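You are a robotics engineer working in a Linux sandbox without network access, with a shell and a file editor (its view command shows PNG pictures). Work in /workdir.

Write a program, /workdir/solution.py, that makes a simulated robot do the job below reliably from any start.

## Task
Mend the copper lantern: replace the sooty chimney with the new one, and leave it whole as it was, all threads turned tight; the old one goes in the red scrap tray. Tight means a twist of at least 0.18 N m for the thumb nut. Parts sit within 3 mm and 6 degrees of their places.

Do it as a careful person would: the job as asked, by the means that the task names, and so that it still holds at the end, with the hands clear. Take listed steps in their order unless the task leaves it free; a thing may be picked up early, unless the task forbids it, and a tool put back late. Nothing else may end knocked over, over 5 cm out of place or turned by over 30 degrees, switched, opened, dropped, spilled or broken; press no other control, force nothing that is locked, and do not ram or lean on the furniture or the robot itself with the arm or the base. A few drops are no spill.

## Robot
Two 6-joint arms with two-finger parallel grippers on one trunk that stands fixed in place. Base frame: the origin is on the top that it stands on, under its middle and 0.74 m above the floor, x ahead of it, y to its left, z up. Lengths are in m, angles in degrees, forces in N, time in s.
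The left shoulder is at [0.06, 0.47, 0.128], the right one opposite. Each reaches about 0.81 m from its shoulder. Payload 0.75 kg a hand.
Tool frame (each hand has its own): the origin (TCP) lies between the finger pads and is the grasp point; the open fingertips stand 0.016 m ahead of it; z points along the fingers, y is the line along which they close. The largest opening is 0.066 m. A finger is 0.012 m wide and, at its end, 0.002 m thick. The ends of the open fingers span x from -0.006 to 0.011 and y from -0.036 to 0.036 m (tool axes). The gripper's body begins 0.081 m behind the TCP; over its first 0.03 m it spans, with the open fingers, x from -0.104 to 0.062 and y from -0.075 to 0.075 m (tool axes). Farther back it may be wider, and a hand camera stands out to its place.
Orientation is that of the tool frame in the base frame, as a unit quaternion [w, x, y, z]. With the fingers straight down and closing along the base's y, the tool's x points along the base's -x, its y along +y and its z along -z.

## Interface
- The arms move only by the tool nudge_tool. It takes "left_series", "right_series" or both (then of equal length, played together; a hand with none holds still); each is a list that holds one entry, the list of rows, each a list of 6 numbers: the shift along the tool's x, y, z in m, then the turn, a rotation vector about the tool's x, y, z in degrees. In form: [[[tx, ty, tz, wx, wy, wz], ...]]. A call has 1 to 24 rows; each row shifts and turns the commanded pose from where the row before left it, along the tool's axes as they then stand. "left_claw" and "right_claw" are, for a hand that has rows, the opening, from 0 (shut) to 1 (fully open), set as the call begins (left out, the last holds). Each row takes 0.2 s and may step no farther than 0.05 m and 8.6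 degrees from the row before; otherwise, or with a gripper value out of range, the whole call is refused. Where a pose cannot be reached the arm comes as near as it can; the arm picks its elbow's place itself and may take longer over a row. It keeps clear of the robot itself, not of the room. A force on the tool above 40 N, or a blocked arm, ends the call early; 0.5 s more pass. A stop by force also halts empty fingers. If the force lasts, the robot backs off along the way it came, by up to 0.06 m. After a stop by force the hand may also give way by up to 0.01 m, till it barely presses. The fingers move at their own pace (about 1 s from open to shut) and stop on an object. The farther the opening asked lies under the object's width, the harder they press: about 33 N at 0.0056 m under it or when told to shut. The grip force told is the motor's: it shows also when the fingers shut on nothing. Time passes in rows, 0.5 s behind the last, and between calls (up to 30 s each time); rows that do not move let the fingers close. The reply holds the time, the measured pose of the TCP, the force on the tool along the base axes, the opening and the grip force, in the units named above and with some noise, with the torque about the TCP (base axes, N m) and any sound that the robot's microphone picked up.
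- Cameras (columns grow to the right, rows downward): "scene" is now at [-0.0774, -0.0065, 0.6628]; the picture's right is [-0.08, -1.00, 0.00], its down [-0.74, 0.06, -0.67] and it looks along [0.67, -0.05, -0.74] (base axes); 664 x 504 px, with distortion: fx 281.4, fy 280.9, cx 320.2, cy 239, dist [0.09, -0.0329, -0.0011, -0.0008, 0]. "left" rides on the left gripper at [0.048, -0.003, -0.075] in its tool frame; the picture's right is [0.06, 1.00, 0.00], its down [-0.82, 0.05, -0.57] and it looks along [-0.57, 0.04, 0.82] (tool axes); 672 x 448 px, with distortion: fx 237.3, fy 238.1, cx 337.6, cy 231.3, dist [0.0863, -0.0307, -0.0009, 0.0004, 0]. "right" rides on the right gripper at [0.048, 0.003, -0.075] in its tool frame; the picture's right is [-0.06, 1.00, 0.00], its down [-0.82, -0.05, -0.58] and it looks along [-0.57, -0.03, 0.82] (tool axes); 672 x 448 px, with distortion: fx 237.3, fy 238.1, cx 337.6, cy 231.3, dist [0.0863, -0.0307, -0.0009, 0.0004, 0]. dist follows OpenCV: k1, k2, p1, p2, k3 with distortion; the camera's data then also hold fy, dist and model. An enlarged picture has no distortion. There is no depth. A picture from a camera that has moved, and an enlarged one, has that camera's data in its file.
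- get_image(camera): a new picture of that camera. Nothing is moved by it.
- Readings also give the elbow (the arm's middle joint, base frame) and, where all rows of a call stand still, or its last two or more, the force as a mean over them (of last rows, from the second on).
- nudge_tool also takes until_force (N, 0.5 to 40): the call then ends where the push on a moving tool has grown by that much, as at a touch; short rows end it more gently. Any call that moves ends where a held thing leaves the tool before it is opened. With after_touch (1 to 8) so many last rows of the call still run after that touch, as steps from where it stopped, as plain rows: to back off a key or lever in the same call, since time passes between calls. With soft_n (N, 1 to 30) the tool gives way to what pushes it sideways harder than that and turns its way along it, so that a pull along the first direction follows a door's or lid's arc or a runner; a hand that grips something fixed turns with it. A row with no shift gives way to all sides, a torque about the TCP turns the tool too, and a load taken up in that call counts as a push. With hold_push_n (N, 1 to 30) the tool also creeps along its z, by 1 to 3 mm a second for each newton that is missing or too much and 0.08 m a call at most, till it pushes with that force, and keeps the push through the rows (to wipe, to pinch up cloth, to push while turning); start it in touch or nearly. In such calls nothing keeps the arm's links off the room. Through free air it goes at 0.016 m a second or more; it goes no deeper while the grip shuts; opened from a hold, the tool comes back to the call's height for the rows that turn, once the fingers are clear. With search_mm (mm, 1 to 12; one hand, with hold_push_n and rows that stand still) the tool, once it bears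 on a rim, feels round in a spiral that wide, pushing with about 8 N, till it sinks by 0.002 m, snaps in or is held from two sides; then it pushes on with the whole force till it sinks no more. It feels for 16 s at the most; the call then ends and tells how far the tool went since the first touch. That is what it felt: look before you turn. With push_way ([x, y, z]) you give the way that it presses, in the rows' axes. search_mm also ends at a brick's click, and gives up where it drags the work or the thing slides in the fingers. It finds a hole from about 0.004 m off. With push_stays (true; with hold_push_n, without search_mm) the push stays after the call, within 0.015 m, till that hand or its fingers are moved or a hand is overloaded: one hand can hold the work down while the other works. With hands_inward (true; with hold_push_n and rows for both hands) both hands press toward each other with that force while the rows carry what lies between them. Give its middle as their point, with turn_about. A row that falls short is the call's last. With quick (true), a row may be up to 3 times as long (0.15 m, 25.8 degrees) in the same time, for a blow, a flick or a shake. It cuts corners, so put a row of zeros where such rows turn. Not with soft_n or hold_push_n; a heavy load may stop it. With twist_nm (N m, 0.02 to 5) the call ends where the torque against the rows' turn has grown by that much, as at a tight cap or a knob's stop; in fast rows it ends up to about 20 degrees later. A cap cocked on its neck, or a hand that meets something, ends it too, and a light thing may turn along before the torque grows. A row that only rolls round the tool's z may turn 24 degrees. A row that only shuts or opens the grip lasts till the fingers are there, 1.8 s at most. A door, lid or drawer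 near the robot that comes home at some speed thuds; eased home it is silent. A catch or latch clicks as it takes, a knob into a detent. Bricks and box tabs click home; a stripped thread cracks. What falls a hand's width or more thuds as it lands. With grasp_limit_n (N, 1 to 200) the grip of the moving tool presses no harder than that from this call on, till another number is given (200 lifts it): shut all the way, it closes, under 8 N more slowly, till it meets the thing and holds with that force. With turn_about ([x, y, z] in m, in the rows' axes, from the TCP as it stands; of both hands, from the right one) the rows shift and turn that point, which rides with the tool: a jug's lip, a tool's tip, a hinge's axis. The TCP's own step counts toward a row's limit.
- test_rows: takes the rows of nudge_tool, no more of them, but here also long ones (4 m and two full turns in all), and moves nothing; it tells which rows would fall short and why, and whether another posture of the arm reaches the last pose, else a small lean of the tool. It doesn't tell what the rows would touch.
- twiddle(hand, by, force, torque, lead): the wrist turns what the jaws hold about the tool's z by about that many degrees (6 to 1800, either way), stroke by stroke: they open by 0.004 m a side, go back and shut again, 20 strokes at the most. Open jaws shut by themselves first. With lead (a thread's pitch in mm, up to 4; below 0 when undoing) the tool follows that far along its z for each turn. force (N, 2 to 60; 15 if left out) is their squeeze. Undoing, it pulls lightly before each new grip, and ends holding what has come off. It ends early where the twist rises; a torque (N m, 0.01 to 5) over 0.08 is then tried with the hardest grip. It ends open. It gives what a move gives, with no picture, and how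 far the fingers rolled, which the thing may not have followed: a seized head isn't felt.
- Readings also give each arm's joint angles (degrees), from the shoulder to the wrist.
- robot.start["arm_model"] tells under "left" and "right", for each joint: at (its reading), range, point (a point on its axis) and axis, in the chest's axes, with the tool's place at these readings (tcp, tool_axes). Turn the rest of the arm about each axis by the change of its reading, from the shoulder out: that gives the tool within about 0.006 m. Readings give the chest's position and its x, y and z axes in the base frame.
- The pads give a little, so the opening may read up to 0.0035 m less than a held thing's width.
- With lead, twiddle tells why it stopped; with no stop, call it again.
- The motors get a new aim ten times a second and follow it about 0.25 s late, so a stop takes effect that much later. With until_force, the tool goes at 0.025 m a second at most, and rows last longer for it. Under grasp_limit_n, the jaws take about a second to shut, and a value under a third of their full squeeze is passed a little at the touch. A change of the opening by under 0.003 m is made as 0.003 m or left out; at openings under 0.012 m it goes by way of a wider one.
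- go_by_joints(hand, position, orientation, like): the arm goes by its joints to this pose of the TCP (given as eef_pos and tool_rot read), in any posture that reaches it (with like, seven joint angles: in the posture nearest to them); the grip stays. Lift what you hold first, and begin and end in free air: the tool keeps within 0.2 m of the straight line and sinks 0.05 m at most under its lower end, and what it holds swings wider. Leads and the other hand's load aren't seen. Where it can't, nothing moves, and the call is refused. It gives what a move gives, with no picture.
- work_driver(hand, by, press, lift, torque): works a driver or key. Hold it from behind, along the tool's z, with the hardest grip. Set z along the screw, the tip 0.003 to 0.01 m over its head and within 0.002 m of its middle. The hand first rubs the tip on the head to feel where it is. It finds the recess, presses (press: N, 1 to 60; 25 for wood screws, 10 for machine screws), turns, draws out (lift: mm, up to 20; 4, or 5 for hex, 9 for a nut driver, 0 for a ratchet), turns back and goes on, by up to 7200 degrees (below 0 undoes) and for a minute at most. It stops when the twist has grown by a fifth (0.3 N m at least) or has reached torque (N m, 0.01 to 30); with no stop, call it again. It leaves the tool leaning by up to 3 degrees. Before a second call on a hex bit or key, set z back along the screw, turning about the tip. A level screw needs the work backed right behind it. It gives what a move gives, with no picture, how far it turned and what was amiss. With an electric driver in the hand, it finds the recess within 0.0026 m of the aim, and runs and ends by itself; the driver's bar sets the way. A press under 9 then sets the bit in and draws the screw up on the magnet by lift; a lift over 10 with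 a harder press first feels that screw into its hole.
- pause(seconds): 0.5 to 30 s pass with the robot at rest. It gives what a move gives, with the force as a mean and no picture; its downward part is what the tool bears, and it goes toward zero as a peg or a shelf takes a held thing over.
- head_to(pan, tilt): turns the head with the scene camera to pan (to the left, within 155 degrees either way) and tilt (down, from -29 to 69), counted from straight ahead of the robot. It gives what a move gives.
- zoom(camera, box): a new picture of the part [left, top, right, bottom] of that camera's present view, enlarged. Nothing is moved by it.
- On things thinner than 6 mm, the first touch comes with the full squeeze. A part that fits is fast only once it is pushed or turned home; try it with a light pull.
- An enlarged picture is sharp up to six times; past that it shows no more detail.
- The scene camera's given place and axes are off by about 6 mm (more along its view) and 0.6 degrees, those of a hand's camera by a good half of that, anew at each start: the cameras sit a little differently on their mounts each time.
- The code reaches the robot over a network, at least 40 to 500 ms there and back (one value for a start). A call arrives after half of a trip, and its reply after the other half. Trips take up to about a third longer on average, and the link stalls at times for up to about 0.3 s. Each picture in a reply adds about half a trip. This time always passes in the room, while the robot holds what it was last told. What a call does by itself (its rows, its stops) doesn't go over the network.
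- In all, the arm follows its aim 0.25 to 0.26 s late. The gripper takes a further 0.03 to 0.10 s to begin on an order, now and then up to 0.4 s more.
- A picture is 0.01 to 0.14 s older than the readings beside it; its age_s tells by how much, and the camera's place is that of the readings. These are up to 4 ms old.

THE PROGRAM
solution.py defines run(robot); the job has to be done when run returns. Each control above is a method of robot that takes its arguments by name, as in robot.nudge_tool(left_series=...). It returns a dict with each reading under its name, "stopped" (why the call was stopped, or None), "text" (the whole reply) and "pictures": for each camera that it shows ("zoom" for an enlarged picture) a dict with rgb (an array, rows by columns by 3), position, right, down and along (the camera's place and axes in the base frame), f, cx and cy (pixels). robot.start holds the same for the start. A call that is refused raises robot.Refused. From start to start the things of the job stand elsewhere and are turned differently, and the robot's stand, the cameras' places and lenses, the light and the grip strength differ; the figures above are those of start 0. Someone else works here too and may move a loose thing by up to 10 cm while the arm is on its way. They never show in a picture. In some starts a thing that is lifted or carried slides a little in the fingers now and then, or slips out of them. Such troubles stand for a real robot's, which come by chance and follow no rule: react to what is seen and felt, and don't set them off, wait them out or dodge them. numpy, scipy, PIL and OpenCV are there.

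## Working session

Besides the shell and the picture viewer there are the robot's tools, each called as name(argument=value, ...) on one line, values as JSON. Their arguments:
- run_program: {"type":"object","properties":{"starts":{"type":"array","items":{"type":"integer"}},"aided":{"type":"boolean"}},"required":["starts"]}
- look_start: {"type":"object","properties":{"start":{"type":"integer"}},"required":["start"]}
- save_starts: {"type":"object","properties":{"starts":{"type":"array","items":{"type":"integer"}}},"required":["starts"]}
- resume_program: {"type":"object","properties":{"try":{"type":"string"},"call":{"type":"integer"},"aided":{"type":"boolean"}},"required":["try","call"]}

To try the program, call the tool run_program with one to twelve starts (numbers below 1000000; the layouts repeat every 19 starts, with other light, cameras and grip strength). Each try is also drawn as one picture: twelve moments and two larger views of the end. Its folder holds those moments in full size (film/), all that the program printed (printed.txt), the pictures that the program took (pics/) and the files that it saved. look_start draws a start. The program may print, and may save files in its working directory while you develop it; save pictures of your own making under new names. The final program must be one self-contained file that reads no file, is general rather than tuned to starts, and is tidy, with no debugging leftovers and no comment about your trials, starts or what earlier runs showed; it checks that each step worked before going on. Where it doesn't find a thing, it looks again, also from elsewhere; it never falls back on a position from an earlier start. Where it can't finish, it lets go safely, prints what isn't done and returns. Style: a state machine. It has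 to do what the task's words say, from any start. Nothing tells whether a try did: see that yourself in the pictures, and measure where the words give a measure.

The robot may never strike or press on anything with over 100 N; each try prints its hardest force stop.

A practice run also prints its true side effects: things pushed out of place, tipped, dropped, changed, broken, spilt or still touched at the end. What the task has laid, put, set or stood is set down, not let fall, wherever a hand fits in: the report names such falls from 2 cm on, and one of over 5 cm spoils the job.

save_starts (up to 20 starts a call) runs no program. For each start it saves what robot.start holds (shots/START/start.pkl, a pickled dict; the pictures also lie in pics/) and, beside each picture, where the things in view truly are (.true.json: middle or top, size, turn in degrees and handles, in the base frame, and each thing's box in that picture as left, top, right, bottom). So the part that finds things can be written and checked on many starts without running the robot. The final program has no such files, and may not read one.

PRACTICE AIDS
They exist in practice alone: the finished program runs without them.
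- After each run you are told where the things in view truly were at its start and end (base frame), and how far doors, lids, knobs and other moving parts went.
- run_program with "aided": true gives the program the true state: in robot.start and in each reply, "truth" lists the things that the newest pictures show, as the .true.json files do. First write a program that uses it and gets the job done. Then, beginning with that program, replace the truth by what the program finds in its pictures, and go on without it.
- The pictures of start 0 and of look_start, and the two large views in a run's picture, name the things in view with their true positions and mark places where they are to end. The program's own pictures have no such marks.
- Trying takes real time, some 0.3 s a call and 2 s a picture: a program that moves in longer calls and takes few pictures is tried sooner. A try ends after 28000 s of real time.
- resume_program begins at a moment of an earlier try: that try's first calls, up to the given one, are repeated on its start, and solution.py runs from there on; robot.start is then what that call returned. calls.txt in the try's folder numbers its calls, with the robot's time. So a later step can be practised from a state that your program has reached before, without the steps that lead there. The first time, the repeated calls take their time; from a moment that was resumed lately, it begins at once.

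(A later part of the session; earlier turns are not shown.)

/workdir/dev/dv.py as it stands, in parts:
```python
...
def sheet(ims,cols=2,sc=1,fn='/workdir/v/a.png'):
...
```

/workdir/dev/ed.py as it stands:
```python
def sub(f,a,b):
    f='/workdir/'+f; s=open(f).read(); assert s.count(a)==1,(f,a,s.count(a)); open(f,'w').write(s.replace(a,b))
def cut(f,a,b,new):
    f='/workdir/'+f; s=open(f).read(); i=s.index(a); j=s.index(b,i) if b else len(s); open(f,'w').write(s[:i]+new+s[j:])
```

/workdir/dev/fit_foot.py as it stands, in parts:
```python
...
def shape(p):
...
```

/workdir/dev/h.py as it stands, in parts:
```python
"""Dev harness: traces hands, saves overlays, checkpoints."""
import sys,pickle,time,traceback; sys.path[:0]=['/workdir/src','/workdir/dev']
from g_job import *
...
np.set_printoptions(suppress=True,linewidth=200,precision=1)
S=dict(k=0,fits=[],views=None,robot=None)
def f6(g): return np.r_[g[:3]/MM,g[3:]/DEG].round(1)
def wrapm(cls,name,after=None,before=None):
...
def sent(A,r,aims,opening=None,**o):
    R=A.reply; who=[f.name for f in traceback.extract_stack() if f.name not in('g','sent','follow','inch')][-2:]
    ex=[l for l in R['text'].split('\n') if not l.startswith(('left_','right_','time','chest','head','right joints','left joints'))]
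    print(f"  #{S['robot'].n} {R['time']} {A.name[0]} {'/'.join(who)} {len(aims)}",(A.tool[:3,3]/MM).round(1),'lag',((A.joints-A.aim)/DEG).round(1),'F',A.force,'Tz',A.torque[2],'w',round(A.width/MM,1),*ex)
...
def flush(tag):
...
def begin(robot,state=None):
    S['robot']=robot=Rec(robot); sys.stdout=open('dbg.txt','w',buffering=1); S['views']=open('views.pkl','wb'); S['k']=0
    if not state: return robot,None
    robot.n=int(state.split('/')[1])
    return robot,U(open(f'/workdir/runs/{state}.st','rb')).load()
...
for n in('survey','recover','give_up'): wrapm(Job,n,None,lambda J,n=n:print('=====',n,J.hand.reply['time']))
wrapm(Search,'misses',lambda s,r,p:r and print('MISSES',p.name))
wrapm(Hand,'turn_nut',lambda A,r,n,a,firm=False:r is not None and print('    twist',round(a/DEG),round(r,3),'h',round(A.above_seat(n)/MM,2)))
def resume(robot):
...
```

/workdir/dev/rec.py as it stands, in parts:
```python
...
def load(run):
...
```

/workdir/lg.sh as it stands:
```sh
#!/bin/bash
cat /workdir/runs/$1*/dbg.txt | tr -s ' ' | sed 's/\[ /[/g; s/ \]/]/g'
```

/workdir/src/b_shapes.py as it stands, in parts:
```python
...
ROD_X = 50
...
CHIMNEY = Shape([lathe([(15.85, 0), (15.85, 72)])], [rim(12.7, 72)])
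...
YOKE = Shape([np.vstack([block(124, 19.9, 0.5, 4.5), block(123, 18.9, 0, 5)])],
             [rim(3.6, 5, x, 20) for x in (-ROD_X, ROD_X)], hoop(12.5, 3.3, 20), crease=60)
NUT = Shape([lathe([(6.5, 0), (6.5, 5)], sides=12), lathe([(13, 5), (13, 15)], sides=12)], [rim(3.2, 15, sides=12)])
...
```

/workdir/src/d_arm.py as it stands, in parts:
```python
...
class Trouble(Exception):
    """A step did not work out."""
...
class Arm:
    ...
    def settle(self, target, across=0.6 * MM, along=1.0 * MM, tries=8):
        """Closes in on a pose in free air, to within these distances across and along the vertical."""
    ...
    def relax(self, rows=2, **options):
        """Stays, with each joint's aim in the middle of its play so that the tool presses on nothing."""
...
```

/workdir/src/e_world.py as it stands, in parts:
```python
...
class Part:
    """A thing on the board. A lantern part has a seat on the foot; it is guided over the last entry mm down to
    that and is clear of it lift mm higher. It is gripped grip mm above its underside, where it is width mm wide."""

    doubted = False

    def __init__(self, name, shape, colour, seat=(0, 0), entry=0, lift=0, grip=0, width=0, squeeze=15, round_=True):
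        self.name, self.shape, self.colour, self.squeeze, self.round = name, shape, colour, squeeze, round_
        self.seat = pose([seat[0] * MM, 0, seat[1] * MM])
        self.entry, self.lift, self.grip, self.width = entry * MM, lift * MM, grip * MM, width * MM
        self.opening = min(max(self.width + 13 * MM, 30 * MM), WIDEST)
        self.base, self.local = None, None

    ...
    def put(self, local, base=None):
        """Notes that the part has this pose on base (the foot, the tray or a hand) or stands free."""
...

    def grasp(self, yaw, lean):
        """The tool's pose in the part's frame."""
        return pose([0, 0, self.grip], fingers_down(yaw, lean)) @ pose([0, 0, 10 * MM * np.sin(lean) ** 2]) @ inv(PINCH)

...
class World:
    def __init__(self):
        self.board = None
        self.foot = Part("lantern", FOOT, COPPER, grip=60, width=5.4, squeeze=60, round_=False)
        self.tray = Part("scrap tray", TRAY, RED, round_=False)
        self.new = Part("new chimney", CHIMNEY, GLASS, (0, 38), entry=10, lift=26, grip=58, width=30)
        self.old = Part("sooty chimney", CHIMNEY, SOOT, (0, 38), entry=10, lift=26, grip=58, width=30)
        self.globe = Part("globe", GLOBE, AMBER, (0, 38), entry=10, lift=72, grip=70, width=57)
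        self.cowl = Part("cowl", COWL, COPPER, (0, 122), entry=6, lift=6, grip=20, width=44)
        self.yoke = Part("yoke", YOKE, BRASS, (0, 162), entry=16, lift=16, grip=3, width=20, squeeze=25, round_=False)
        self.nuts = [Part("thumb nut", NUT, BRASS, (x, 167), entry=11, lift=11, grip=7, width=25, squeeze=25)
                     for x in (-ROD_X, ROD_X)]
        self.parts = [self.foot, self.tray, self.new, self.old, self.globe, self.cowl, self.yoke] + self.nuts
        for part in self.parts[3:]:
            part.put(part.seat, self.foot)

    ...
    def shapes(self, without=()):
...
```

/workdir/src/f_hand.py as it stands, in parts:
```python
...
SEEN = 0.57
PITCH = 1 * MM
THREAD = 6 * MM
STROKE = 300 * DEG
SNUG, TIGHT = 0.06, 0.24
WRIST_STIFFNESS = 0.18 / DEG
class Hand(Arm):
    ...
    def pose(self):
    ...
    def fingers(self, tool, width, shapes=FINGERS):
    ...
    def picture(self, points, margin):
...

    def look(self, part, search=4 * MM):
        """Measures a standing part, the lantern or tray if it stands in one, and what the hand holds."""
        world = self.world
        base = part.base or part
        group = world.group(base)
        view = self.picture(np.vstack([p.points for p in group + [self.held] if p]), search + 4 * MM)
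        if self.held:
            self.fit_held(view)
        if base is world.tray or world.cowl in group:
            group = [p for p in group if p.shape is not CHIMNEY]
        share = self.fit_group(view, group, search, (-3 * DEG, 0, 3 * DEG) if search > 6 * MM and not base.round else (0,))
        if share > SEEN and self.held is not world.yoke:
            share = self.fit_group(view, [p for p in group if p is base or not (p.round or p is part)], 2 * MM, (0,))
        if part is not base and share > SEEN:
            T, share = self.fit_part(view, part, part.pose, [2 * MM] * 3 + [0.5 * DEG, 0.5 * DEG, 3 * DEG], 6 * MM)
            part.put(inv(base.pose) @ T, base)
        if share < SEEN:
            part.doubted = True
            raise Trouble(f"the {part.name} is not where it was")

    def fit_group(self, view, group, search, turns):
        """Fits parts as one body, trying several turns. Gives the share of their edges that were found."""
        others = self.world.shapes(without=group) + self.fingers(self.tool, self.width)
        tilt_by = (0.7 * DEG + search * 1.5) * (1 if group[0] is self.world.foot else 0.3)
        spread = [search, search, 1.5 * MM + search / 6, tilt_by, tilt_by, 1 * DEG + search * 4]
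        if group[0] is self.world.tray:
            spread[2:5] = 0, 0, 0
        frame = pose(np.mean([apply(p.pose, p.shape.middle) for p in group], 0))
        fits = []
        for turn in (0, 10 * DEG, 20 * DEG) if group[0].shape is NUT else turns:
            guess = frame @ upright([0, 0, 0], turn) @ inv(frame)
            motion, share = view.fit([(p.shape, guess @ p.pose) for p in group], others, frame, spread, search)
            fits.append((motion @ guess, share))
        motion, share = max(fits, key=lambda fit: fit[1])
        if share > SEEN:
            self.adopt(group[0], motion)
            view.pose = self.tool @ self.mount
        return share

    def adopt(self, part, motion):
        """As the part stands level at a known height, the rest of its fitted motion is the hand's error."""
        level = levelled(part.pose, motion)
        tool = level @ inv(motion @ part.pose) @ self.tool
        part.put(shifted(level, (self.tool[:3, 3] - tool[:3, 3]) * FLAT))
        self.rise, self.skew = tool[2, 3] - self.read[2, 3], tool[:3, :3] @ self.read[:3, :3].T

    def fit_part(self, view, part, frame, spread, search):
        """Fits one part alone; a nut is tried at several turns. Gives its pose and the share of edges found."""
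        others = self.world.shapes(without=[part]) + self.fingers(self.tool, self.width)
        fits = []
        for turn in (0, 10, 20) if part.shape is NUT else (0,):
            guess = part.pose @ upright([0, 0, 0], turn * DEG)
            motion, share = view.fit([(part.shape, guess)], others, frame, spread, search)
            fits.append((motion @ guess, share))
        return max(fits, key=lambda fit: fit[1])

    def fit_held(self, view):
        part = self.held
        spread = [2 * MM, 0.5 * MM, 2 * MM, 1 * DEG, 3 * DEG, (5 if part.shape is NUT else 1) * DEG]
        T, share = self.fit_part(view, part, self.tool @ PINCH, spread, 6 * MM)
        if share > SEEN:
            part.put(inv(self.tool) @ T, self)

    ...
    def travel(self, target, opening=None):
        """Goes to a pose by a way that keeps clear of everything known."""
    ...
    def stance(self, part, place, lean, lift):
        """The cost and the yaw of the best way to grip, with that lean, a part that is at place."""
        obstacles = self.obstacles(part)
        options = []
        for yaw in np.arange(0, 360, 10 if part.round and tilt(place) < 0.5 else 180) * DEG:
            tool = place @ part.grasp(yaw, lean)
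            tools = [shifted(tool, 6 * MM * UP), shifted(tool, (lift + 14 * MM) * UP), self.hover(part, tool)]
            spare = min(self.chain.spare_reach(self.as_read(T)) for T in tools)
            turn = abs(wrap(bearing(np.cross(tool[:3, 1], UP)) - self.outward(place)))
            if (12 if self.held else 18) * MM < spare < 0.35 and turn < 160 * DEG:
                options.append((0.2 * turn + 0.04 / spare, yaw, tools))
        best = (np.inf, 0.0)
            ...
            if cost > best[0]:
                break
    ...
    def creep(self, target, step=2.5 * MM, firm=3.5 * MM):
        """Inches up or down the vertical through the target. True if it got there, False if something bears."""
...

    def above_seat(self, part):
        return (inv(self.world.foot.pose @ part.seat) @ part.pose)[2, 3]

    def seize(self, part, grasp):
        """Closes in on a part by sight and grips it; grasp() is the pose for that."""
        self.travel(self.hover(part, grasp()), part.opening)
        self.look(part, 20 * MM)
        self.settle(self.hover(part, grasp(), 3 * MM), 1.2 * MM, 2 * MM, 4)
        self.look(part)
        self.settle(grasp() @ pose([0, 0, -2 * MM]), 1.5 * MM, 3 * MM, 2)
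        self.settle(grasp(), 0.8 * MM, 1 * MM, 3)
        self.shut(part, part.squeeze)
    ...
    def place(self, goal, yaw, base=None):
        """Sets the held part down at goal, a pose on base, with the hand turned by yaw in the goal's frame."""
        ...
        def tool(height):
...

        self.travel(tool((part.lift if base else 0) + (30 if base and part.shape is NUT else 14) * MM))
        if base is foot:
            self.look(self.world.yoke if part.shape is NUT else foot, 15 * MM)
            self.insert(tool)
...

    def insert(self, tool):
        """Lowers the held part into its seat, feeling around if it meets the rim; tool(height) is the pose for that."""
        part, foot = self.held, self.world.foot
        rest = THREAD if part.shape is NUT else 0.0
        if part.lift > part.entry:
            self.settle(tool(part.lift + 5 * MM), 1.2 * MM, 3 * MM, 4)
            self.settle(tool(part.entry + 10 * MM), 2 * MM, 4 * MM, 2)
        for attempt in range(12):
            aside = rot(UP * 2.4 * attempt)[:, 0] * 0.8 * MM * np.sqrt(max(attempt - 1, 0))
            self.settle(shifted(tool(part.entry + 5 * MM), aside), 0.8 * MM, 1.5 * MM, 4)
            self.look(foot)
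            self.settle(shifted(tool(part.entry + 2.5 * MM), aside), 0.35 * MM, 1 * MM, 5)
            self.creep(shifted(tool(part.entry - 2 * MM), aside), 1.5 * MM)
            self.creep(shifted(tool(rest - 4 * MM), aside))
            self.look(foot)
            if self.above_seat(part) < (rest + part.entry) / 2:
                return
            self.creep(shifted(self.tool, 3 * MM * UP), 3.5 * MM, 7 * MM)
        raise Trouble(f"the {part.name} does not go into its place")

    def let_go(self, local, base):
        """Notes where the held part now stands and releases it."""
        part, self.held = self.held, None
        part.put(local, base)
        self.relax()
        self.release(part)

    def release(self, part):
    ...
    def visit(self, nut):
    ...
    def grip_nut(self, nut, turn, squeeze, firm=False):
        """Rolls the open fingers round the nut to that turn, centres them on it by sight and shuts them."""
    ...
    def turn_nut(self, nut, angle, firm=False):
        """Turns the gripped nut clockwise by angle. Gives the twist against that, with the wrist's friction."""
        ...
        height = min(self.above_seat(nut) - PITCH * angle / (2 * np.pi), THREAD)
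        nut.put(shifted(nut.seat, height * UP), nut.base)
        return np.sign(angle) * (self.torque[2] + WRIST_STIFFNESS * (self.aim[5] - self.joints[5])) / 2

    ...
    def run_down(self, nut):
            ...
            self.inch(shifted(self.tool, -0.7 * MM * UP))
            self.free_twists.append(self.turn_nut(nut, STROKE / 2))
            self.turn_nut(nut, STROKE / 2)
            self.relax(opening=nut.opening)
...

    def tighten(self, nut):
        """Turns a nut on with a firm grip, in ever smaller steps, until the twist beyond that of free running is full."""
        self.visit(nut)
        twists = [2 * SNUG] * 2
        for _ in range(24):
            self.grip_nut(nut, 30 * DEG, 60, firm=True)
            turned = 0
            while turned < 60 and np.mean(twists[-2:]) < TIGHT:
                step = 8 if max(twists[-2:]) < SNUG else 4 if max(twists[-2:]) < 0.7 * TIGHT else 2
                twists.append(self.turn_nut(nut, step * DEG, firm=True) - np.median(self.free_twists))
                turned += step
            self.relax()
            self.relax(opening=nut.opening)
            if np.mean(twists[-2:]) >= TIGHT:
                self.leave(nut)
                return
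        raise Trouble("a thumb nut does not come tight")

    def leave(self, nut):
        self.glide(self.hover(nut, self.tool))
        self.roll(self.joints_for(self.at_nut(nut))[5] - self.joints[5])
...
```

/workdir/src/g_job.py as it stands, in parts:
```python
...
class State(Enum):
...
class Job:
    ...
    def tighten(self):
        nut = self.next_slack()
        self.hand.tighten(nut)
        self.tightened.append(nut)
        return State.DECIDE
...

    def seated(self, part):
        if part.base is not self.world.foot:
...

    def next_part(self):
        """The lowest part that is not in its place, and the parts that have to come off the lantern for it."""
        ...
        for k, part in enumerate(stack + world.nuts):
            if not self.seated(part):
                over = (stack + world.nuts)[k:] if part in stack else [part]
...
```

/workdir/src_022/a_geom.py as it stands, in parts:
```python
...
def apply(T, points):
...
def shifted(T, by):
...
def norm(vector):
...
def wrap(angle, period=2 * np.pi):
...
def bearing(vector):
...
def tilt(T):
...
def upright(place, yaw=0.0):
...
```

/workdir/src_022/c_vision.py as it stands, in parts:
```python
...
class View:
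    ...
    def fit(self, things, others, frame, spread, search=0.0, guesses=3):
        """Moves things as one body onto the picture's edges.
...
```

```bash
cd /workdir; cat > t.py <<'EOF'
import sys; sys.path[:0]=['dev']
from ed import *
f='src/f_hand.py'
sub(f,"PITCH = 1 * MM\nTHREAD = 6 * MM\n","PITCH, THREAD, LEDGE = 1 * MM, 6 * MM, 5 * MM\n")
sub(f,"SNUG, TIGHT = 0.06, 0.24","SNUG, TIGHT, FULL_TWIST = 0.06, 0.19, 0.235")
cut(f,"    def look(self, part","    def adopt(self",'''    def look(self, part, search=4 * MM):
        """Measures a standing part, the lantern or tray if it stands in one, and what the hand holds."""
        world = self.world
        base = part.base or part
        group = world.group(base)
        view = self.picture(np.vstack([p.points for p in group + [self.held] if p]), search + 4 * MM)
        if self.held:
            self.fit_held(view)
        if base is world.tray or world.cowl in group:
            group = [p for p in group if p.shape is not CHIMNEY]
        rods_hidden = self.held is world.yoke and self.above_seat(self.held) > 2 * LEDGE
        share = self.fit_group(view, group, search, may_turn=not rods_hidden)
        if share > SEEN and not rods_hidden:
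            share = self.fit_group(view, [p for p in group if p is base or not (p.play or p is part)], 2 * MM)
        if part is not base and share > SEEN:
            T, share = self.fit_part(view, part, part.pose, [2 * MM] * 3 + [0.5 * DEG, (0.5 if part.round else 3) * DEG, 3 * DEG], 6 * MM)
            part.put(inv(base.pose) @ T, base)
        if share < SEEN:
            part.doubted = True
            raise Trouble(f"the {part.name} is not where it was")
        if self.seated(part):
            part.put(part.nearest_seat(), base)
            base.put(shifted(base.pose, (T - part.pose)[:3, 3] * FLAT))

    def fit_group(self, view, group, search, may_turn=True):
        """Fits parts as one body, trying several turns. Gives the share of their edges that were found."""
        others = self.world.shapes(without=group) + self.fingers(self.tool, self.width)
        tilt_by = (0.7 * DEG + search * 1.5) * (1 if group[0] is self.world.foot else 0.3)
        spread = [search, search, 1.5 * MM + search / 6, tilt_by, tilt_by, (1 * DEG + search * 4) * may_turn]
        if group[0] is self.world.tray:
            spread[2:5] = 0, 0, 0
        frame = pose(np.mean([apply(p.pose, p.shape.middle) for p in group], 0))
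        turns = (-3, 0, 3) if may_turn and search > 6 * MM and not group[0].round else (0,)
        fits = []
        for turn in (0, 10, 20) if group[0].shape is NUT else turns:
            guess = frame @ upright([0, 0, 0], turn * DEG) @ inv(frame)
            motion, share = view.fit([(p.shape, guess @ p.pose) for p in group], others, frame, spread, search)
            fits.append((motion @ guess, share))
        motion, share = max(fits, key=lambda fit: fit[1])
        if share > SEEN:
            self.adopt(group[0], motion)
            view.pose = self.tool @ self.mount
        return share

''')
cut(f,"    def fit_part(self","    def fit_held(self",'''    def fit_part(self, view, part, frame, spread, search):
        """Fits one part alone, a nut from several turns and the yoke from several tilts. Gives its pose and share."""
        others = self.world.shapes(without=[part]) + self.fingers(self.tool, self.width)
        fits = []
        for turn in (0, -10, 10) if part.shape in (NUT, YOKE) else (0,):
            guess = part.pose @ pose(axes=rot(turn * DEG * np.eye(3)[2 if part.round else 1]))
            motion, share = view.fit([(part.shape, guess)], others, frame, spread, search)
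            fits.append((motion @ guess, share - 0.03 * (turn != 0)))
        return max(fits, key=lambda fit: fit[1])

''')
cut(f,"    def above_seat(self","    def seize(self",'''    def above_seat(self, part):
        """How far the highest side of a part is above its seat."""
        miss = inv(self.world.foot.pose @ part.seat) @ part.pose
        return miss[2, 3] + (np.sin(tilt(miss)) * part.width / 2 if part.round else abs(miss[2, 0]) * ROD_X * MM)

    def seated(self, part):
        """Whether a part is in its place in the lantern, a nut anywhere on its thread."""
        return (part.base is self.world.foot and norm(gap(part.seat, part.local)[:2]) < 5 * MM
                and self.above_seat(part) < 3.3 * MM + THREAD * (part.shape is NUT))

''')
sub(f,"""            if (12 if self.held else 18) * MM < spare < 0.35 and turn < 160 * DEG:
""","""            if (12 if self.held else 18) * MM < spare < 0.35 and turn < 155 * DEG:
                if part.shape is NUT and self.held and lift:
                    turn = abs(wrap(bearing(-tool[:3, 0]) - bearing((self.world.foot.pose - place)[:3, 3]))) + 0.3 * turn
""")
sub(f,'''"""The cost and the yaw of the best way to grip, with that lean, a part that is at place."""''','''"""The cost and the yaw of the best way to grip, with that lean, a part that is at place.

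        The camera faces outward if it can, but toward the lantern to put a nut on, so that it sees the rod.
        """''')
sub(f,"self.travel(tool((part.lift if base else 0) + (30 if base and part.shape is NUT else 14) * MM))","self.travel(tool((part.lift if base else 0) + 14 * MM))")
sub(f,"self.look(self.world.yoke if part.shape is NUT else foot, 15 * MM)","self.look(foot, 15 * MM)")
cut(f,"    def insert(self","    def let_go(self",'''    def insert(self, tool):
        """Lowers the held part into its seat, feeling around if it meets a rim; tool(height) is the pose for that.

        The yoke has a second, narrower rim to pass: the ledge where the threads end.
        """
        part, foot = self.held, self.world.foot
        rest = THREAD * (part.shape is NUT)
        rim, last_rim, misses = part.entry, LEDGE if part.shape is YOKE else part.entry, Counter()
        if part.lift > part.entry:
            self.settle(tool(part.lift + 5 * MM), 1.2 * MM, 3 * MM, 4)
            self.settle(tool(part.entry + 10 * MM), 2 * MM, 4 * MM, 2)
        while misses[rim] < 12:
            aside = rot(UP * 2.4 * misses[rim])[:, 0] * np.sqrt(max(misses[rim] - 1, 0)) * (0.8 if rim == part.entry else 0.4) * MM
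            self.settle(shifted(tool(rim + 4 * MM), aside), 0.8 * MM, 1.5 * MM, 4)
            self.look(foot)
            self.settle(shifted(tool(rim + 2.5 * MM), aside), 0.35 * MM, 1 * MM, 5)
            self.creep(shifted(tool(rim - 2 * MM), aside), 1.5 * MM)
            self.creep(shifted(tool(rest - 4 * MM), aside))
            self.look(foot)
            if self.above_seat(part) < rest + 0.45 * (last_rim - rest):
                return
            rim = last_rim if self.above_seat(part) < 2 * last_rim else part.entry
            misses[rim] += 1
            self.creep(shifted(self.tool, 3 * MM * UP), 3.5 * MM, 7 * MM)
        raise Trouble(f"the {part.name} does not go into its place")

''')
sub(f,"""            self.free_twists.append(self.turn_nut(nut, STROKE / 2))
""","""            self.turn_nut(nut, STROKE / 2 - 6 * DEG)
            self.free_twists.append(self.turn_nut(nut, 6 * DEG))
""")
cut(f,"    def tighten(self","    def leave(self",'''    def tighten(self, nut):
        """Turns a nut on with a firm grip until it takes the full twist or slips in the fingers. Gives the twist reached."""
        self.visit(nut)
        for _ in range(24):
            self.grip_nut(nut, 30 * DEG, 60, firm=True)
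            twists, turned, done = [SNUG], 0, False
            while turned < 60 and not done:
                step = 8 if max(twists[-2:]) < SNUG else 3
                twists.append(self.turn_nut(nut, step * DEG, firm=True) - np.median(self.free_twists))
                turned += step
                slips = max(twists) > 0.8 * TIGHT and twists[-1] < 0.6 * max(twists)
                done = slips or np.mean(twists[-2:]) > FULL_TWIST
            self.relax()
            self.relax(opening=nut.opening)
            if done:
                break
        self.leave(nut)
        return max(twists)

''')
f='src/e_world.py'
cut(f,'    """A thing on the board.',"        self.opening =",'''    """A thing on the board. A lantern part has a seat on the foot, with play mm to the sides; it is guided over the
    last entry mm down to that and is clear of it lift mm higher. It is gripped grip mm above its underside, where it
    is width mm wide."""

    doubted = False

    def __init__(self, name, shape, colour, seat=(0, 0), play=0, entry=0, lift=0, grip=0, width=0, squeeze=15, round_=True):
        self.name, self.shape, self.colour, self.squeeze, self.round = name, shape, colour, squeeze, round_
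        self.seat = pose([seat[0] * MM, 0, seat[1] * MM])
        self.play, self.entry, self.lift, self.grip, self.width = np.array([play, entry, lift, grip, width]) * MM
''')
sub(f,"    def grasp(self, yaw, lean):",'''    def nearest_seat(self):
        """The pose on the foot that is nearest to the noted one, of those that the part can have in its seat."""
        miss = gap(self.seat, self.local)
        if self.shape is NUT:
            return self.seat @ upright(miss[2] * UP, miss[5])
        return shifted(self.seat, np.clip(miss[:3], -self.play, self.play) * FLAT)

    def grasp(self, yaw, lean):''')
sub(f,"GLASS, (0, 38), entry","GLASS, (0, 38), play=3, entry")
sub(f,"SOOT, (0, 38), entry","SOOT, (0, 38), play=3, entry")
sub(f,"AMBER, (0, 38), entry","AMBER, (0, 38), play=2, entry")
sub(f,"(0, 122), entry","(0, 122), play=3.5, entry")
f='src/g_job.py'
cut(f,"    def seated(self","    def next_part(self","")
s=open(f).read().replace("self.seated(","self.hand.seated("); open(f,'w').write(s)
sub(f,"        self.hand.tighten(nut)\n","""        if self.hand.tighten(nut) < TIGHT:
            raise Trouble("a thumb nut does not come tight")
""")
sub('src/f_hand.py',"        nut.put(shifted(nut.seat, height * UP), nut.base)\n        return np.sign","        nut.put(nut.seat @ upright(height * UP, bearing(nut.local[:3, 0]) - angle), nut.base)\n        return np.sign")
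EOF
python t.py; cat > full.py <<'EOF'
import sys; sys.path[:0]=['/workdir/dev']
from h import *
def run(robot):
    robot,J=resume(robot)
    try: J.run(State.DECIDE if J.ready else State.PREPARE)
    except Exception: flush('end'); print(traceback.format_exc()[-1500:])
EOF
python - <<'EOF'
import sys; sys.path[:0]=['/workdir/dev']
from ed import *
sub('dev/h.py',"    R=A.reply; who","    assert A.reply['time']<S.setdefault('t0',A.reply['time'])+LIMIT,'time limit'\n    R=A.reply; who")
sub('dev/h.py',"S=dict(k=0","LIMIT=float(open('/workdir/dev/limit').read())\nS=dict(k=0")
sub('dev/h.py',"S['k']=0\n","S['k']=0; S.pop('t0',0); S['rec']=0\n")
sub('dev/h.py',"wrapm(Search,'misses'","def counted(J):\n    S['rec']=S.get('rec',0)+1; assert S['rec']<8,'too many troubles'\nwrapm(Job,'recover',None,counted)\nwrapm(Search,'misses'")
EOF
echo 800 > dev/limit; sed -n 13,50p dev/mock.py
```

```text
def send(A,aims,opening=None,**o):
    P=[A.chain.forward(j) for j in [A.aim]+list(aims)]
    for a,b in zip(P,P[1:]):
        d=inv(a)@b; r=rotvec(d)/DEG
        assert norm(d[:3,3])<.05 and (norm(r)<8.6 or (norm(r[:2])<.05 and abs(r[2])<24)),(d[:3,3],r)
    A.aim=aims[-1]; e=A.aim+USUAL_SAG-A.joints; j=A.joints+np.sign(e)*np.maximum(abs(e)-np.radians([.3,.55,.3,.1,.1,.3]),0); r=A.chain.forward(j); W=A.world; A.robot.n+=1
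    if A.held:
        p=A.held; T=r@p.local; z=.01
        if p is not W.foot and norm((inv(W.foot.pose@p.seat)@T)[:2,3])<.004: z=.01+p.seat[2,3]+(THREAD if p.shape is NUT else 0)
        if apply(T,p.shape.points)[:,2].min()<z-.001 and r[2,3]<A.read[2,3]: j,r=A.joints,A.read
    A.joints,A.read=j,r; A.torque=np.zeros(3)
    if opening: A.width=opening
def shut(A,p,f): A.width=p.width
tn=Hand.turn_nut
def turn_nut(A,nut,a,firm=False):
    tn(A,nut,a,firm); A.torque[2]=.5*(A.above_seat(nut)<1e-5); return A.torque[2]
Arm.send=send; Hand.shut=shut; Hand.turn_nut=turn_nut; Arm.resync=Hand.calibrate=Hand.look=Hand.fit_held=Hand.picture=lambda *a,**k:1
Hand.fit_part=lambda A,v,p,*a:(p.pose,1)
import g_job
def job(k):
    f,t,n=LAY[k]; F=upright([*f,.01],45*DEG); g_job.find_board=lambda v:F@pose([0,-.04,0]); J=Job(Mock()); W=J.world
    T={W.foot:F,W.tray:upright([*t[:2],.01],t[2]*DEG),W.new:upright([*n,.01])}
    class Se:
        def __init__(s,*a): pass
        def misses(s,p): T.update({q:q.pose for q in W.parts if q.known}); return False
        def find(s,p,*a): p.put(T[p]); return True
    sv=J.survey
    def survey(): T.update({q:q.pose for q in W.parts if q.known}); return sv()
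    J.survey=survey
    g_job.Search=Se; return J
```

```bash
cd /workdir; cp full.py solution.py; (timeout 500 python dev/mk.py 13 | tail -12) ; cat dev/limit
```

```text
PLACE yoke [  0.   0. 162.] lantern yaw -19
PICK thumb nut [ 256. -241.   10.] yaw 0 lean 0
PLACE thumb nut [-50.   0. 167.] lantern yaw -21
RUN_DOWN -50
PICK thumb nut [ 340. -220.   10.] yaw 0 lean 0
PLACE thumb nut [ 50.   0. 167.] lantern yaw 153
RUN_DOWN 50
TIGHTEN -50
TIGHTEN 50
TIGHTEN -50
The lantern is mended.
13 calls 539 moves 13 leans ['5', '20'] cpu 90 
800
```

```bash
cd /workdir; python -c "
import pickle; s=pickle.load(open('shots/7/start.pkl','rb')); print(s['arm_model']['right']['range'])"
```

```text
[[-175.0, 175.0], [-104.0, 70.0], [0.0, 0.0], [2.0, 178.0], [-175.0, 175.0], [-105.0, 126.0], [-175.0, 175.0]]
```

resume_program(try="028_start13", call=548, aided=true)

```text
start 13: the program ran to its end; ended at 1418 s after 507 calls; force stops 0; side effects: none; picture: runs/029_start13/film.png
truly, at the start (base frame, m): new chimney middle [0.266, 0.103, 0.046], turned -159.0 degrees; ribbed amber globe middle [0.255, -0.071, 0.093], turned 45.0 degrees; copper cowl middle [0.255, -0.071, 0.152], turned 45.0 degrees; brass yoke middle [0.255, -0.071, 0.189], turned 45.0 degrees; thumb nut middle [0.219, -0.106, 0.184], turned 45.0 degrees; thumb nut middle [0.29, -0.035, 0.184], turned 45.0 degrees; sooty chimney middle [0.255, -0.071, 0.084], turned 45.0 degrees; scrap top [0.417, 0.011, 0.014], turned 114.0 degrees; lantern foot middle [0.255, -0.071, 0.1], turned 45.0 degrees; red scrap tray middle [0.417, 0.011, 0.023], turned 114.0 degrees; grey work board middle [0.283, -0.099, 0.005], turned 45.0 degrees; lantern leaflet middle [0.285, 0.393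, 0.133], turned 51.0 degrees
truly, at the end (base frame, m): new chimney middle [0.255, -0.071, 0.084], turned -155.0 degrees; ribbed amber globe middle [0.255, -0.072, 0.093], turned 45.0 degrees; copper cowl middle [0.254, -0.073, 0.152], turned 46.0 degrees; brass yoke middle [0.255, -0.071, 0.189], turned 45.0 degrees; thumb nut middle [0.219, -0.106, 0.185], turned -10.0 degrees; thumb nut middle [0.291, -0.036, 0.184], turned 48.0 degrees; sooty chimney middle [0.417, -0.024, 0.05], turned 13.0 degrees; scrap top [0.417, 0.011, 0.014], turned 114.0 degrees; lantern leaflet middle [0.285, 0.393, 0.133], turned 51.0 degrees
resumed 028_start13/548 0.83
```

```bash
cd /workdir; cat > ov.sh <<'EOF'
#!/bin/bash
# overview of a run
/workdir/lg.sh $1 | grep -E "^(KEEP|=====|PICK|PLACE|SLIDE|MISSES|[A-Z_]+:|Not done|The lantern|Assert|Trace)" | sed -E 's/ cpu [0-9]+//; s/===== //; s/KEEP /#/; s/\.[0-9]?( |\]|$)/\1/g; s/thumb //; s/ lean 0//' | tr '\n' ';' | sed 's/;#/\n#/g'; echo
EOF
cat > tw.sh <<'EOF'
#!/bin/bash
/workdir/lg.sh $1 | grep -E "twist 6 " | awk '{printf "%s ", $3*1000}'; /workdir/lg.sh $1 | sed -n '/^TIGHTEN/,$p' | grep -E "twist|look th|TIGHTEN|left the|shut" | awk '{ if ($1=="twist") printf "%s%s ", ($2==8?"*":""),$3*1000; else if ($0 ~ /shut/) printf "\n "; else print "\n" $0 }' | grep -vE '^$|====='
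EOF
chmod +x ov.sh tw.sh; ./ov.sh 029; ./tw.sh 029; ./lg.sh 029 | grep -E "look|PLACE" | sed -n '1,/TIGHTEN/p' | grep -E "held|local|PLACE" | sed 's/ look lantern/ L/; s/rise/r/; s/skew/s/' | head -60
```

```text
#548;PUT_ON 776;PLACE yoke [0 0 162] lantern yaw -19
#591;PUT_ON 823;PICK nut [119 -177 10] yaw 1
#602;PUT_ON 840;PLACE nut [-50 0 167] lantern yaw -22
#625;RUN_DOWN 868
#698;PUT_ON 977;PICK nut [334 -237 10] yaw 0
#709;PUT_ON 995;PLACE nut [50 0 167] lantern yaw 152
#732;RUN_DOWN 1026
#808;TIGHTEN 1146
#866;TIGHTEN 1203
#894;TIGHTEN 1233
#914;CHECK 1257;survey 1257
#936;MISSES sooty chimney;SCRAP 1283;SCRAP: there is no way to set the sooty chimney aside;recover 1283;survey 1290
#964;MISSES sooty chimney;SCRAP 1313;SCRAP: there is no way to set the sooty chimney aside;recover 1313;survey 1320
#992;MISSES sooty chimney;SCRAP 1346;SCRAP: there is no way to set the sooty chimney aside;recover 1346;survey 1352
#1020;MISSES sooty chimney;SCRAP 1376;SCRAP: there is no way to set the sooty chimney aside;recover 1376;survey 1383
#1048;MISSES sooty chimney;SCRAP 1407;SCRAP: there is no way to set the sooty chimney aside;give_up 1407;Not done: the sooty chimney is not in the tray;
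96 90 79 78 75 66 94 77 92 106 81 72 93 127 TIGHTEN 50
 look thumb nut [292.7 -41.2 176.9] 107.8 rise -3.0 skew [-0. -2.4 0.] local [0. 0. -0.1] 0.0
 look thumb nut [292.9 -41.3 176.8] 107.7 rise -3.0 skew [-0. -2.5 0.] local [0. 0. -0.2] 0.0
 69 103 *87 *106 *46 *82 *87 *101 *74 
 55 78 *101 *101 *104 *117 *172 132 137 *157 
 167 203 229 223 236 248 292 279 312 315 371 
 look thumb nut [292.7 -42.1 176.5] -42.1 rise -2.7 skew [0.3 -2.5 -0.] local [0. 0. -0.5] 0.0
TIGHTEN -50
 look thumb nut [221.6 -112.1 177.1] 112.3 rise -2.7 skew [0.1 -2.4 0.] local [0. 0. 0.1] 0.0
 look thumb nut [221.6 -112. 177.1] 112.5 rise -2.8 skew [0.1 -2.3 0.] local [0. 0. 0.1] 0.0
 233 217 248 226 254 270 258 265 304 313 309 358 
 look thumb nut [221.4 -112. 177.1] 77.9 rise -2.4 skew [0.1 -2.3 0.] local [0. 0. 0.1] 0.0
TIGHTEN 50
 look thumb nut [292.9 -41.7 176.9] -41.9 rise -2.9 skew [0. -2.2 0.] local [0. 0. -0.1] 0.0
 look thumb nut [292.9 -41.4 176.6] -41.7 rise -2.9 skew [0.1 -2.5 0.] local [0. 0. -0.4] 0.0
 343 313 
 look thumb nut [293.6 -42.4 176.4] -43.8 rise -3.5 skew [-0.1 -2.2 0.] local [0. 0. -0.6] 0.0
PLACE yoke [0. 0. 162.] lantern yaw -19
 L [257.8 -77.9 10.] 43.9 r -2.6 s [-0.5 -2.3 0.] held [6.8 0.4 22.3] [-9.5 -0.1] to seat [-2.7 -1.5 22.2]
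 L [258.1 -77.7 10.] 43.9 r -2.2 s [-0.5 -2.3 0.] held [6.8 0.1 21.9] [-9.8 0.1] to seat [0.1 -0.2 20.5]
 L [257.7 -76. 10.] 43.7 r -1.9 s [0. -2.3 0.] held [6.7 0.2 22.6] [-9.8 0.3] to seat [-0.3 -0.6 3.]
 L [257.8 -76.4 10.] 43.4 r -1.8 s [-0.1 -2.4 0.] held [6.8 0.3 23.1] [-9.4 0.4] to seat [0.2 -0.1 7.2]
 L [257.3 -76. 10.] 43.8 r -2.0 s [0.1 -2.2 0.] held [6.9 -0.4 24.1] [-7.3 0.8] to seat [0.5 -0.7 -2.8]
 look yoke [258.3 -77.3 172.] 43.7 r -1.6 s [0. -2.3 0.] local [0. 0. 0.] 0.0
PLACE thumb nut [-50. 0. 167.] lantern yaw -22
 L [259.2 -76.5 10.] 43.8 r -3.2 s [0.3 -2.6 0.] held [3.5 0. 21.7] [-0.1 -0.5] to seat [-0. -0.4 23.]
 L [259.2 -76.5 10.] 43.8 r -3.6 s [0.3 -2.6 0.] held [3.6 0. 21.5] [-0.3 -0.4] to seat [0.9 0.2 16.]
 L [259. -76.6 10.] 43.8 r -3.5 s [0.4 -2.5 -0.] held [4. 0. 21.5] [0.4 -0.5] to seat [-1.3 0.2 5.1]
 look thumb nut [222. -112.2 182.2] 55.5 r -3.8 s [0.3 -2.4 0.] local [0. 0. 5.2] 0.0
 look thumb nut [222.1 -112.3 182.1] 56.0 r -3.6 s [0.2 -2.6 0.] local [0. 0. 5.1] 0.0
 look thumb nut [222. -111.9 182.2] 55.5 r -3.1 s [0.4 -2.6 -0.] local [0. 0. 5.2] 0.0
 look thumb nut [222.1 -112.1 176.5] 113.0 r -3.2 s [0. -2.4 0.] local [0. 0. -0.5] 0.0
PLACE thumb nut [50. 0. 167.] lantern yaw 152
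 L [256.3 -76.4 10.] 44.0 r -3.2 s [-0. -2.6 0.] held [1.9 -0.1 20.8] [0.1 0.2] to seat [1. -1.4 22.6]
 L [255.9 -76.5 10.] 44.2 r -3.1 s [0.2 -2.6 0.] held [1.9 -0.1 20.9] [0.2 0.4] to seat [0.2 -0.1 15.2]
 L [256. -76.5 10.] 44.0 r -3.1 s [0.1 -2.5 0.] held [2. -0.1 20.8] [0.6 0.4] to seat [0.5 0.2 5.5]
 look thumb nut [292.6 -41.4 182.7] 45.6 r -3.0 s [0.1 -2.6 0.] local [0. 0. 5.7] 0.0
 look thumb nut [293.1 -41.6 182.9] 46.7 r -3.2 s [0. -2.4 0.] local [0. 0. 5.9] 0.0
 look thumb nut [292.9 -41.3 182.6] 46.7 r -3.0 s [-0.1 -2.3 0.] local [0. 0. 5.6] 0.0
 look thumb nut [292.9 -41.2 176.9] 107.4 r -3.2 s [-0.1 -2.2 0.] local [0. 0. -0.1] 0.0
 look thumb nut [292.7 -41.2 176.9] 107.8 r -3.0 s [-0. -2.4 0.] local [0. 0. -0.1] 0.0
 look thumb nut [292.9 -41.3 176.8] 107.7 r -3.0 s [-0. -2.5 0.] local [0. 0. -0.2] 0.0
 look thumb nut [292.7 -42.1 176.5] -42.1 r -2.7 s [0.3 -2.5 -0.] local [0. 0. -0.5] 0.0
 look thumb nut [221.6 -112.1 177.1] 112.3 r -2.7 s [0.1 -2.4 0.] local [0. 0. 0.1] 0.0
 look thumb nut [221.6 -112. 177.1] 112.5 r -2.8 s [0.1 -2.3 0.] local [0. 0. 0.1] 0.0
 look thumb nut [221.4 -112. 177.1] 77.9 r -2.4 s [0.1 -2.3 0.] local [0. 0. 0.1] 0.0
 look thumb nut [292.9 -41.7 176.9] -41.9 r -2.9 s [0. -2.2 0.] local [0. 0. -0.1] 0.0
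 look thumb nut [292.9 -41.4 176.6] -41.7 r -2.9 s [0.1 -2.5 0.] local [0. 0. -0.4] 0.0
 look thumb nut [293.6 -42.4 176.4] -43.8 r -3.5 s [-0.1 -2.2 0.] local [0. 0. -0.6] 0.0
```

```bash
cd /workdir; ./lg.sh 029 | sed -n '/KEEP 914/,/recover/p' | grep -vE "^ #|travel" | cut -c1-150; tail -3 runs/029_start13/calls.txt | cut -c1-200; ls runs/029_start13/pics | tail -5; ls runs/029_start13/film
```

```text
KEEP 914
===== CHECK 1257.6 cpu 54
===== survey 1257.6
 fit 52 729 0.8 [-7.9 -2.6 0. -0.1 0.5 -0.4]
FIND lantern True [250. -74. 10.] 0
 fit 53 344 0.78 [-0.3 -0.6 0. -0.1 -0.4 -5.9]
FIND scrap tray True [414. 10. 10.] 0
 fit 54 176 0.24 [-7.1 7.8 -0. -0. 0.1 0.2]
 fit 55 182 0.29 [2.8 4.1 -0. 0. 0. 0.2]
 fit 56 83 0.29 [-0. 6. -0. -0. 0. -6.4]
FIND sooty chimney False 
 fit 57 532 0.81 [7.5 -4.1 -0.4 0. -0. 1.]
 fit 57 372 0.84 [-0.2 0.2 0.1 -0.1 -0. 0.3]
 true [255 -70 100]
 look lantern [257.4 -77.9 10.] 43.0 rise -3.3 skew [-0.1 -2.2 0.]
 fit 58 599 0.8 [0.3 -0.1 0.2 0.1 0. -0.3]
 fit 58 422 0.87 [-0.2 0.3 0.1 -0.1 -0.1 0.4]
 true [255 -70 100]
 look lantern [257.5 -77.8 10.] 43.0 rise -3.6 skew [-0.1 -2.1 0.]
 fit 59 154 0.13 [0.6 -1.2 0. -0. 0. 7.]
 fit 60 190 0.37 [8. -7.5 -0. 0. -0. -0.1]
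 fit 61 120 0.09 [2.5 7.2 -0. 0. 0. 0.3]
FIND sooty chimney False 
 fit 62 196 0.13 [3.3 -2.9 -0. 0. 0.1 -0.]
 fit 63 232 0.56 [2. -4.6 0. 0. -0. 14.]
FIND sooty chimney True [-15. -14. 16.] 90
KEEP 936
MISSES sooty chimney
 fit 64 176 0.22 [-1.2 0.6 0. 0. -0. 3.1]
 fit 65 80 0.3 [2.1 8.3 0. 0. 0. -3.6]
 fit 66 185 0.16 [6.9 7.6 0. -0. 0. -3.3]
FIND sooty chimney False 
===== SCRAP 1283.4 cpu 64
SCRAP: there is no way to set the sooty chimney aside
===== recover 1283.4
1053 1413.0 s go_by_joints
1054 1414.1 s nudge_tool
1055 1417.5 s nudge_tool
997_zoom.png
998_zoom.json
998_zoom.png
999_zoom.json
999_zoom.png
00_735s.png
01_774s.png
02_815s.png
03_906s.png
04_955s.png
05_1007s.png
06_1061s.png
07_1118s.png
08_1177s.png
09_1307s.png
10_1377s.png
11_1418s.png
```

View /workdir/runs/029_start13/film.png

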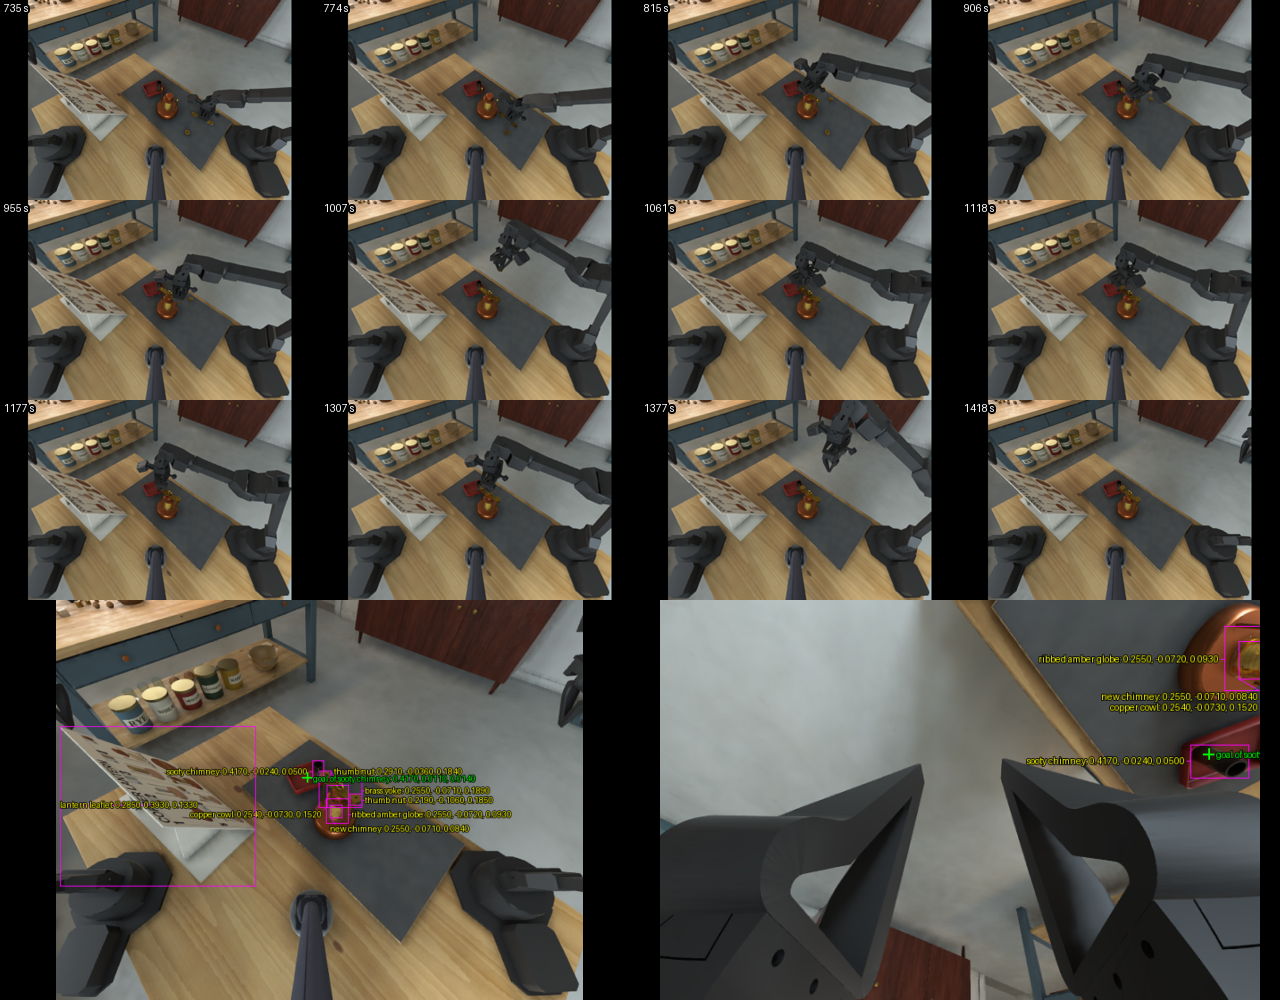

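```bash
cd /workdir; python - <<'EOF'
import json,glob
f=glob.glob('shots/7/pics/*scene*.true.json')[0]; d=json.load(open(f))
for t in (d['things'] if isinstance(d,dict) else d):
    if 'scrap' in t['name']: print(t)
EOF
sed -n 915,937p runs/029_start13/calls.txt | grep zoom | tr '\n' ' '; ls runs/029_start13/pics | grep -E "^9[123]._.*png" | tr '\n' ' '; P=runs/029_start13/pics; python mont.py 3 1 0 $(ls $P/9[123]?_zoom.png | sed -n '2p;4p;5p;10p;14p;16p')
```

```text
{'name': 'scrap', 'top': [0.406, -0.004, 0.014], 'size': [0.124, 0.094], 'yaw': 59.0}
{'name': 'red scrap tray', 'centre': [0.406, -0.004, 0.023], 'size': [0.13, 0.1, 0.025], 'yaw': 59.0, 'tilt': 0, 'foot_top_z': [0.01, 0.035], 'box': [299, 183, 364, 237]}
915 1258.8 s zoom 917 1263.8 s zoom 918 1264.0 s zoom 919 1265.5 s zoom 920 1267.3 s zoom 921 1267.8 s zoom 922 1268.2 s zoom 926 1276.4 s zoom 927 1277.2 s zoom 929 1279.8 s zoom 930 1280.2 s zoom 931 1280.9 s zoom 932 1281.6 s zoom 934 1283.5 s zoom 935 1284.0 s zoom 936 1284.3 s zoom 937 1285.6 s zoom 915_zoom.png 933_zoom.png 934_zoom.png 938_zoom.png 
```

View /workdir/v/a.png

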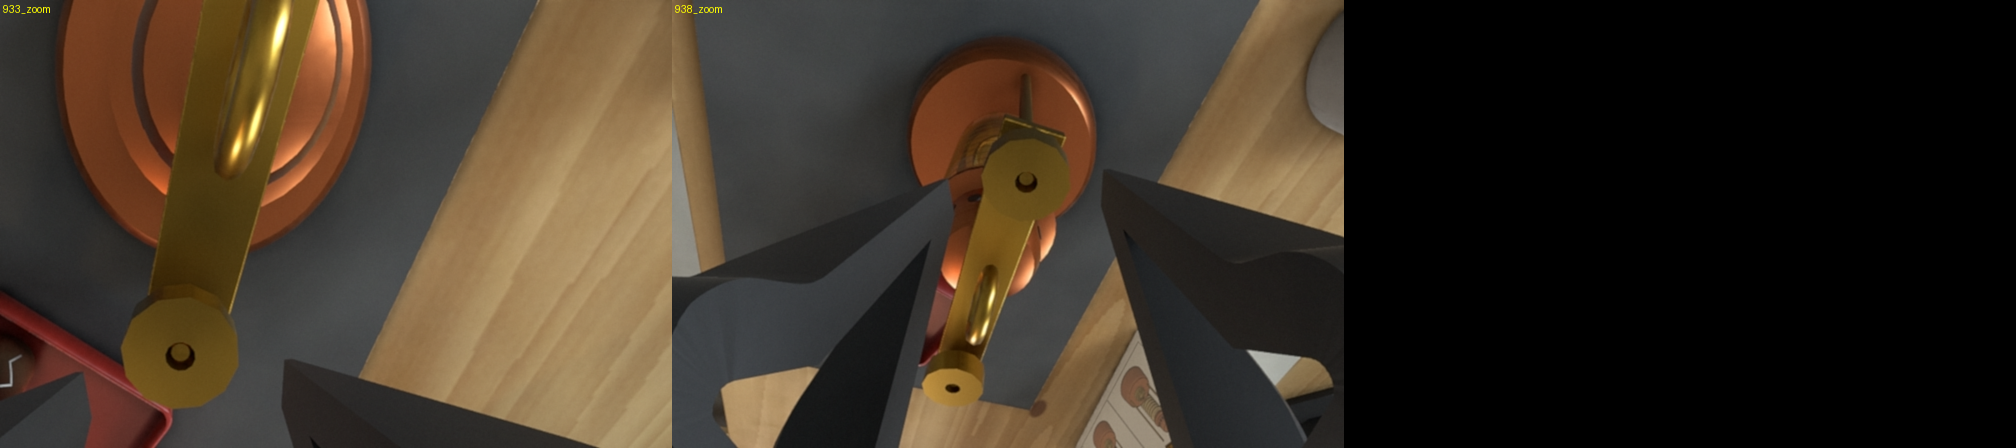

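```bash
cd /workdir; sed -n '/^def load/,$p' dev/rec.py | tail -8; cat > t.py <<'EOF'
import sys; sys.path[:0]=['dev']
from dv import *
import os
run='runs/029_start13'
L=[]; f=open(run+'/log.pkl','rb')
while True:
    try: L.append(pickle.load(f))
    except EOFError: break
Z=[(548+i,k,d) for i,(n,k,d) in enumerate(L) if n in('zoom','get_image')]
files=sorted(glob.glob(run+'/pics/*.png'),key=lambda p:int(os.path.basename(p).split('_')[0]))[-len(Z):]
ims=[];out={}
for (c,k,d),fn in zip(Z,files):
    if c in(917,919,929,934):
        im=np.array(Image.open(fn).convert('RGB')); ims.append(im); print(c,k,fn); out[c]=dict(d['pictures']['zoom'],rgb=im)
pickle.dump(out,open('v/soot.pkl','wb')); sheet(ims,2)
EOF
python t.py
```

```text
    pics=[]; last=L[0][2]
    for name,kw,d in L[1:]:
        if 'time' in d: last=d
        for c,p in d['pictures'].items():
            p=dict(p); p['cam']=kw['camera']; p['read']=last; p['truth']=d.get('truth'); pics.append(p)
    files=files[len(files)-len(pics):]
    for p,fn in zip(pics,files): p['file']=fn; p['rgb']=np.array(Image.open(fn).convert('RGB'))
    return L,pics
917 {'camera': 'scene', 'box': [203, 155, 545, 479]} runs/029_start13/pics/985_zoom.png
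919 {'camera': 'scene', 'box': [255, 183, 375, 263]} runs/029_start13/pics/987_zoom.png
929 {'camera': 'right', 'box': [175, 0, 602, 327]} runs/029_start13/pics/997_zoom.png
934 {'camera': 'right', 'box': [116, 0, 602, 300]} runs/029_start13/pics/1002_zoom.png
```

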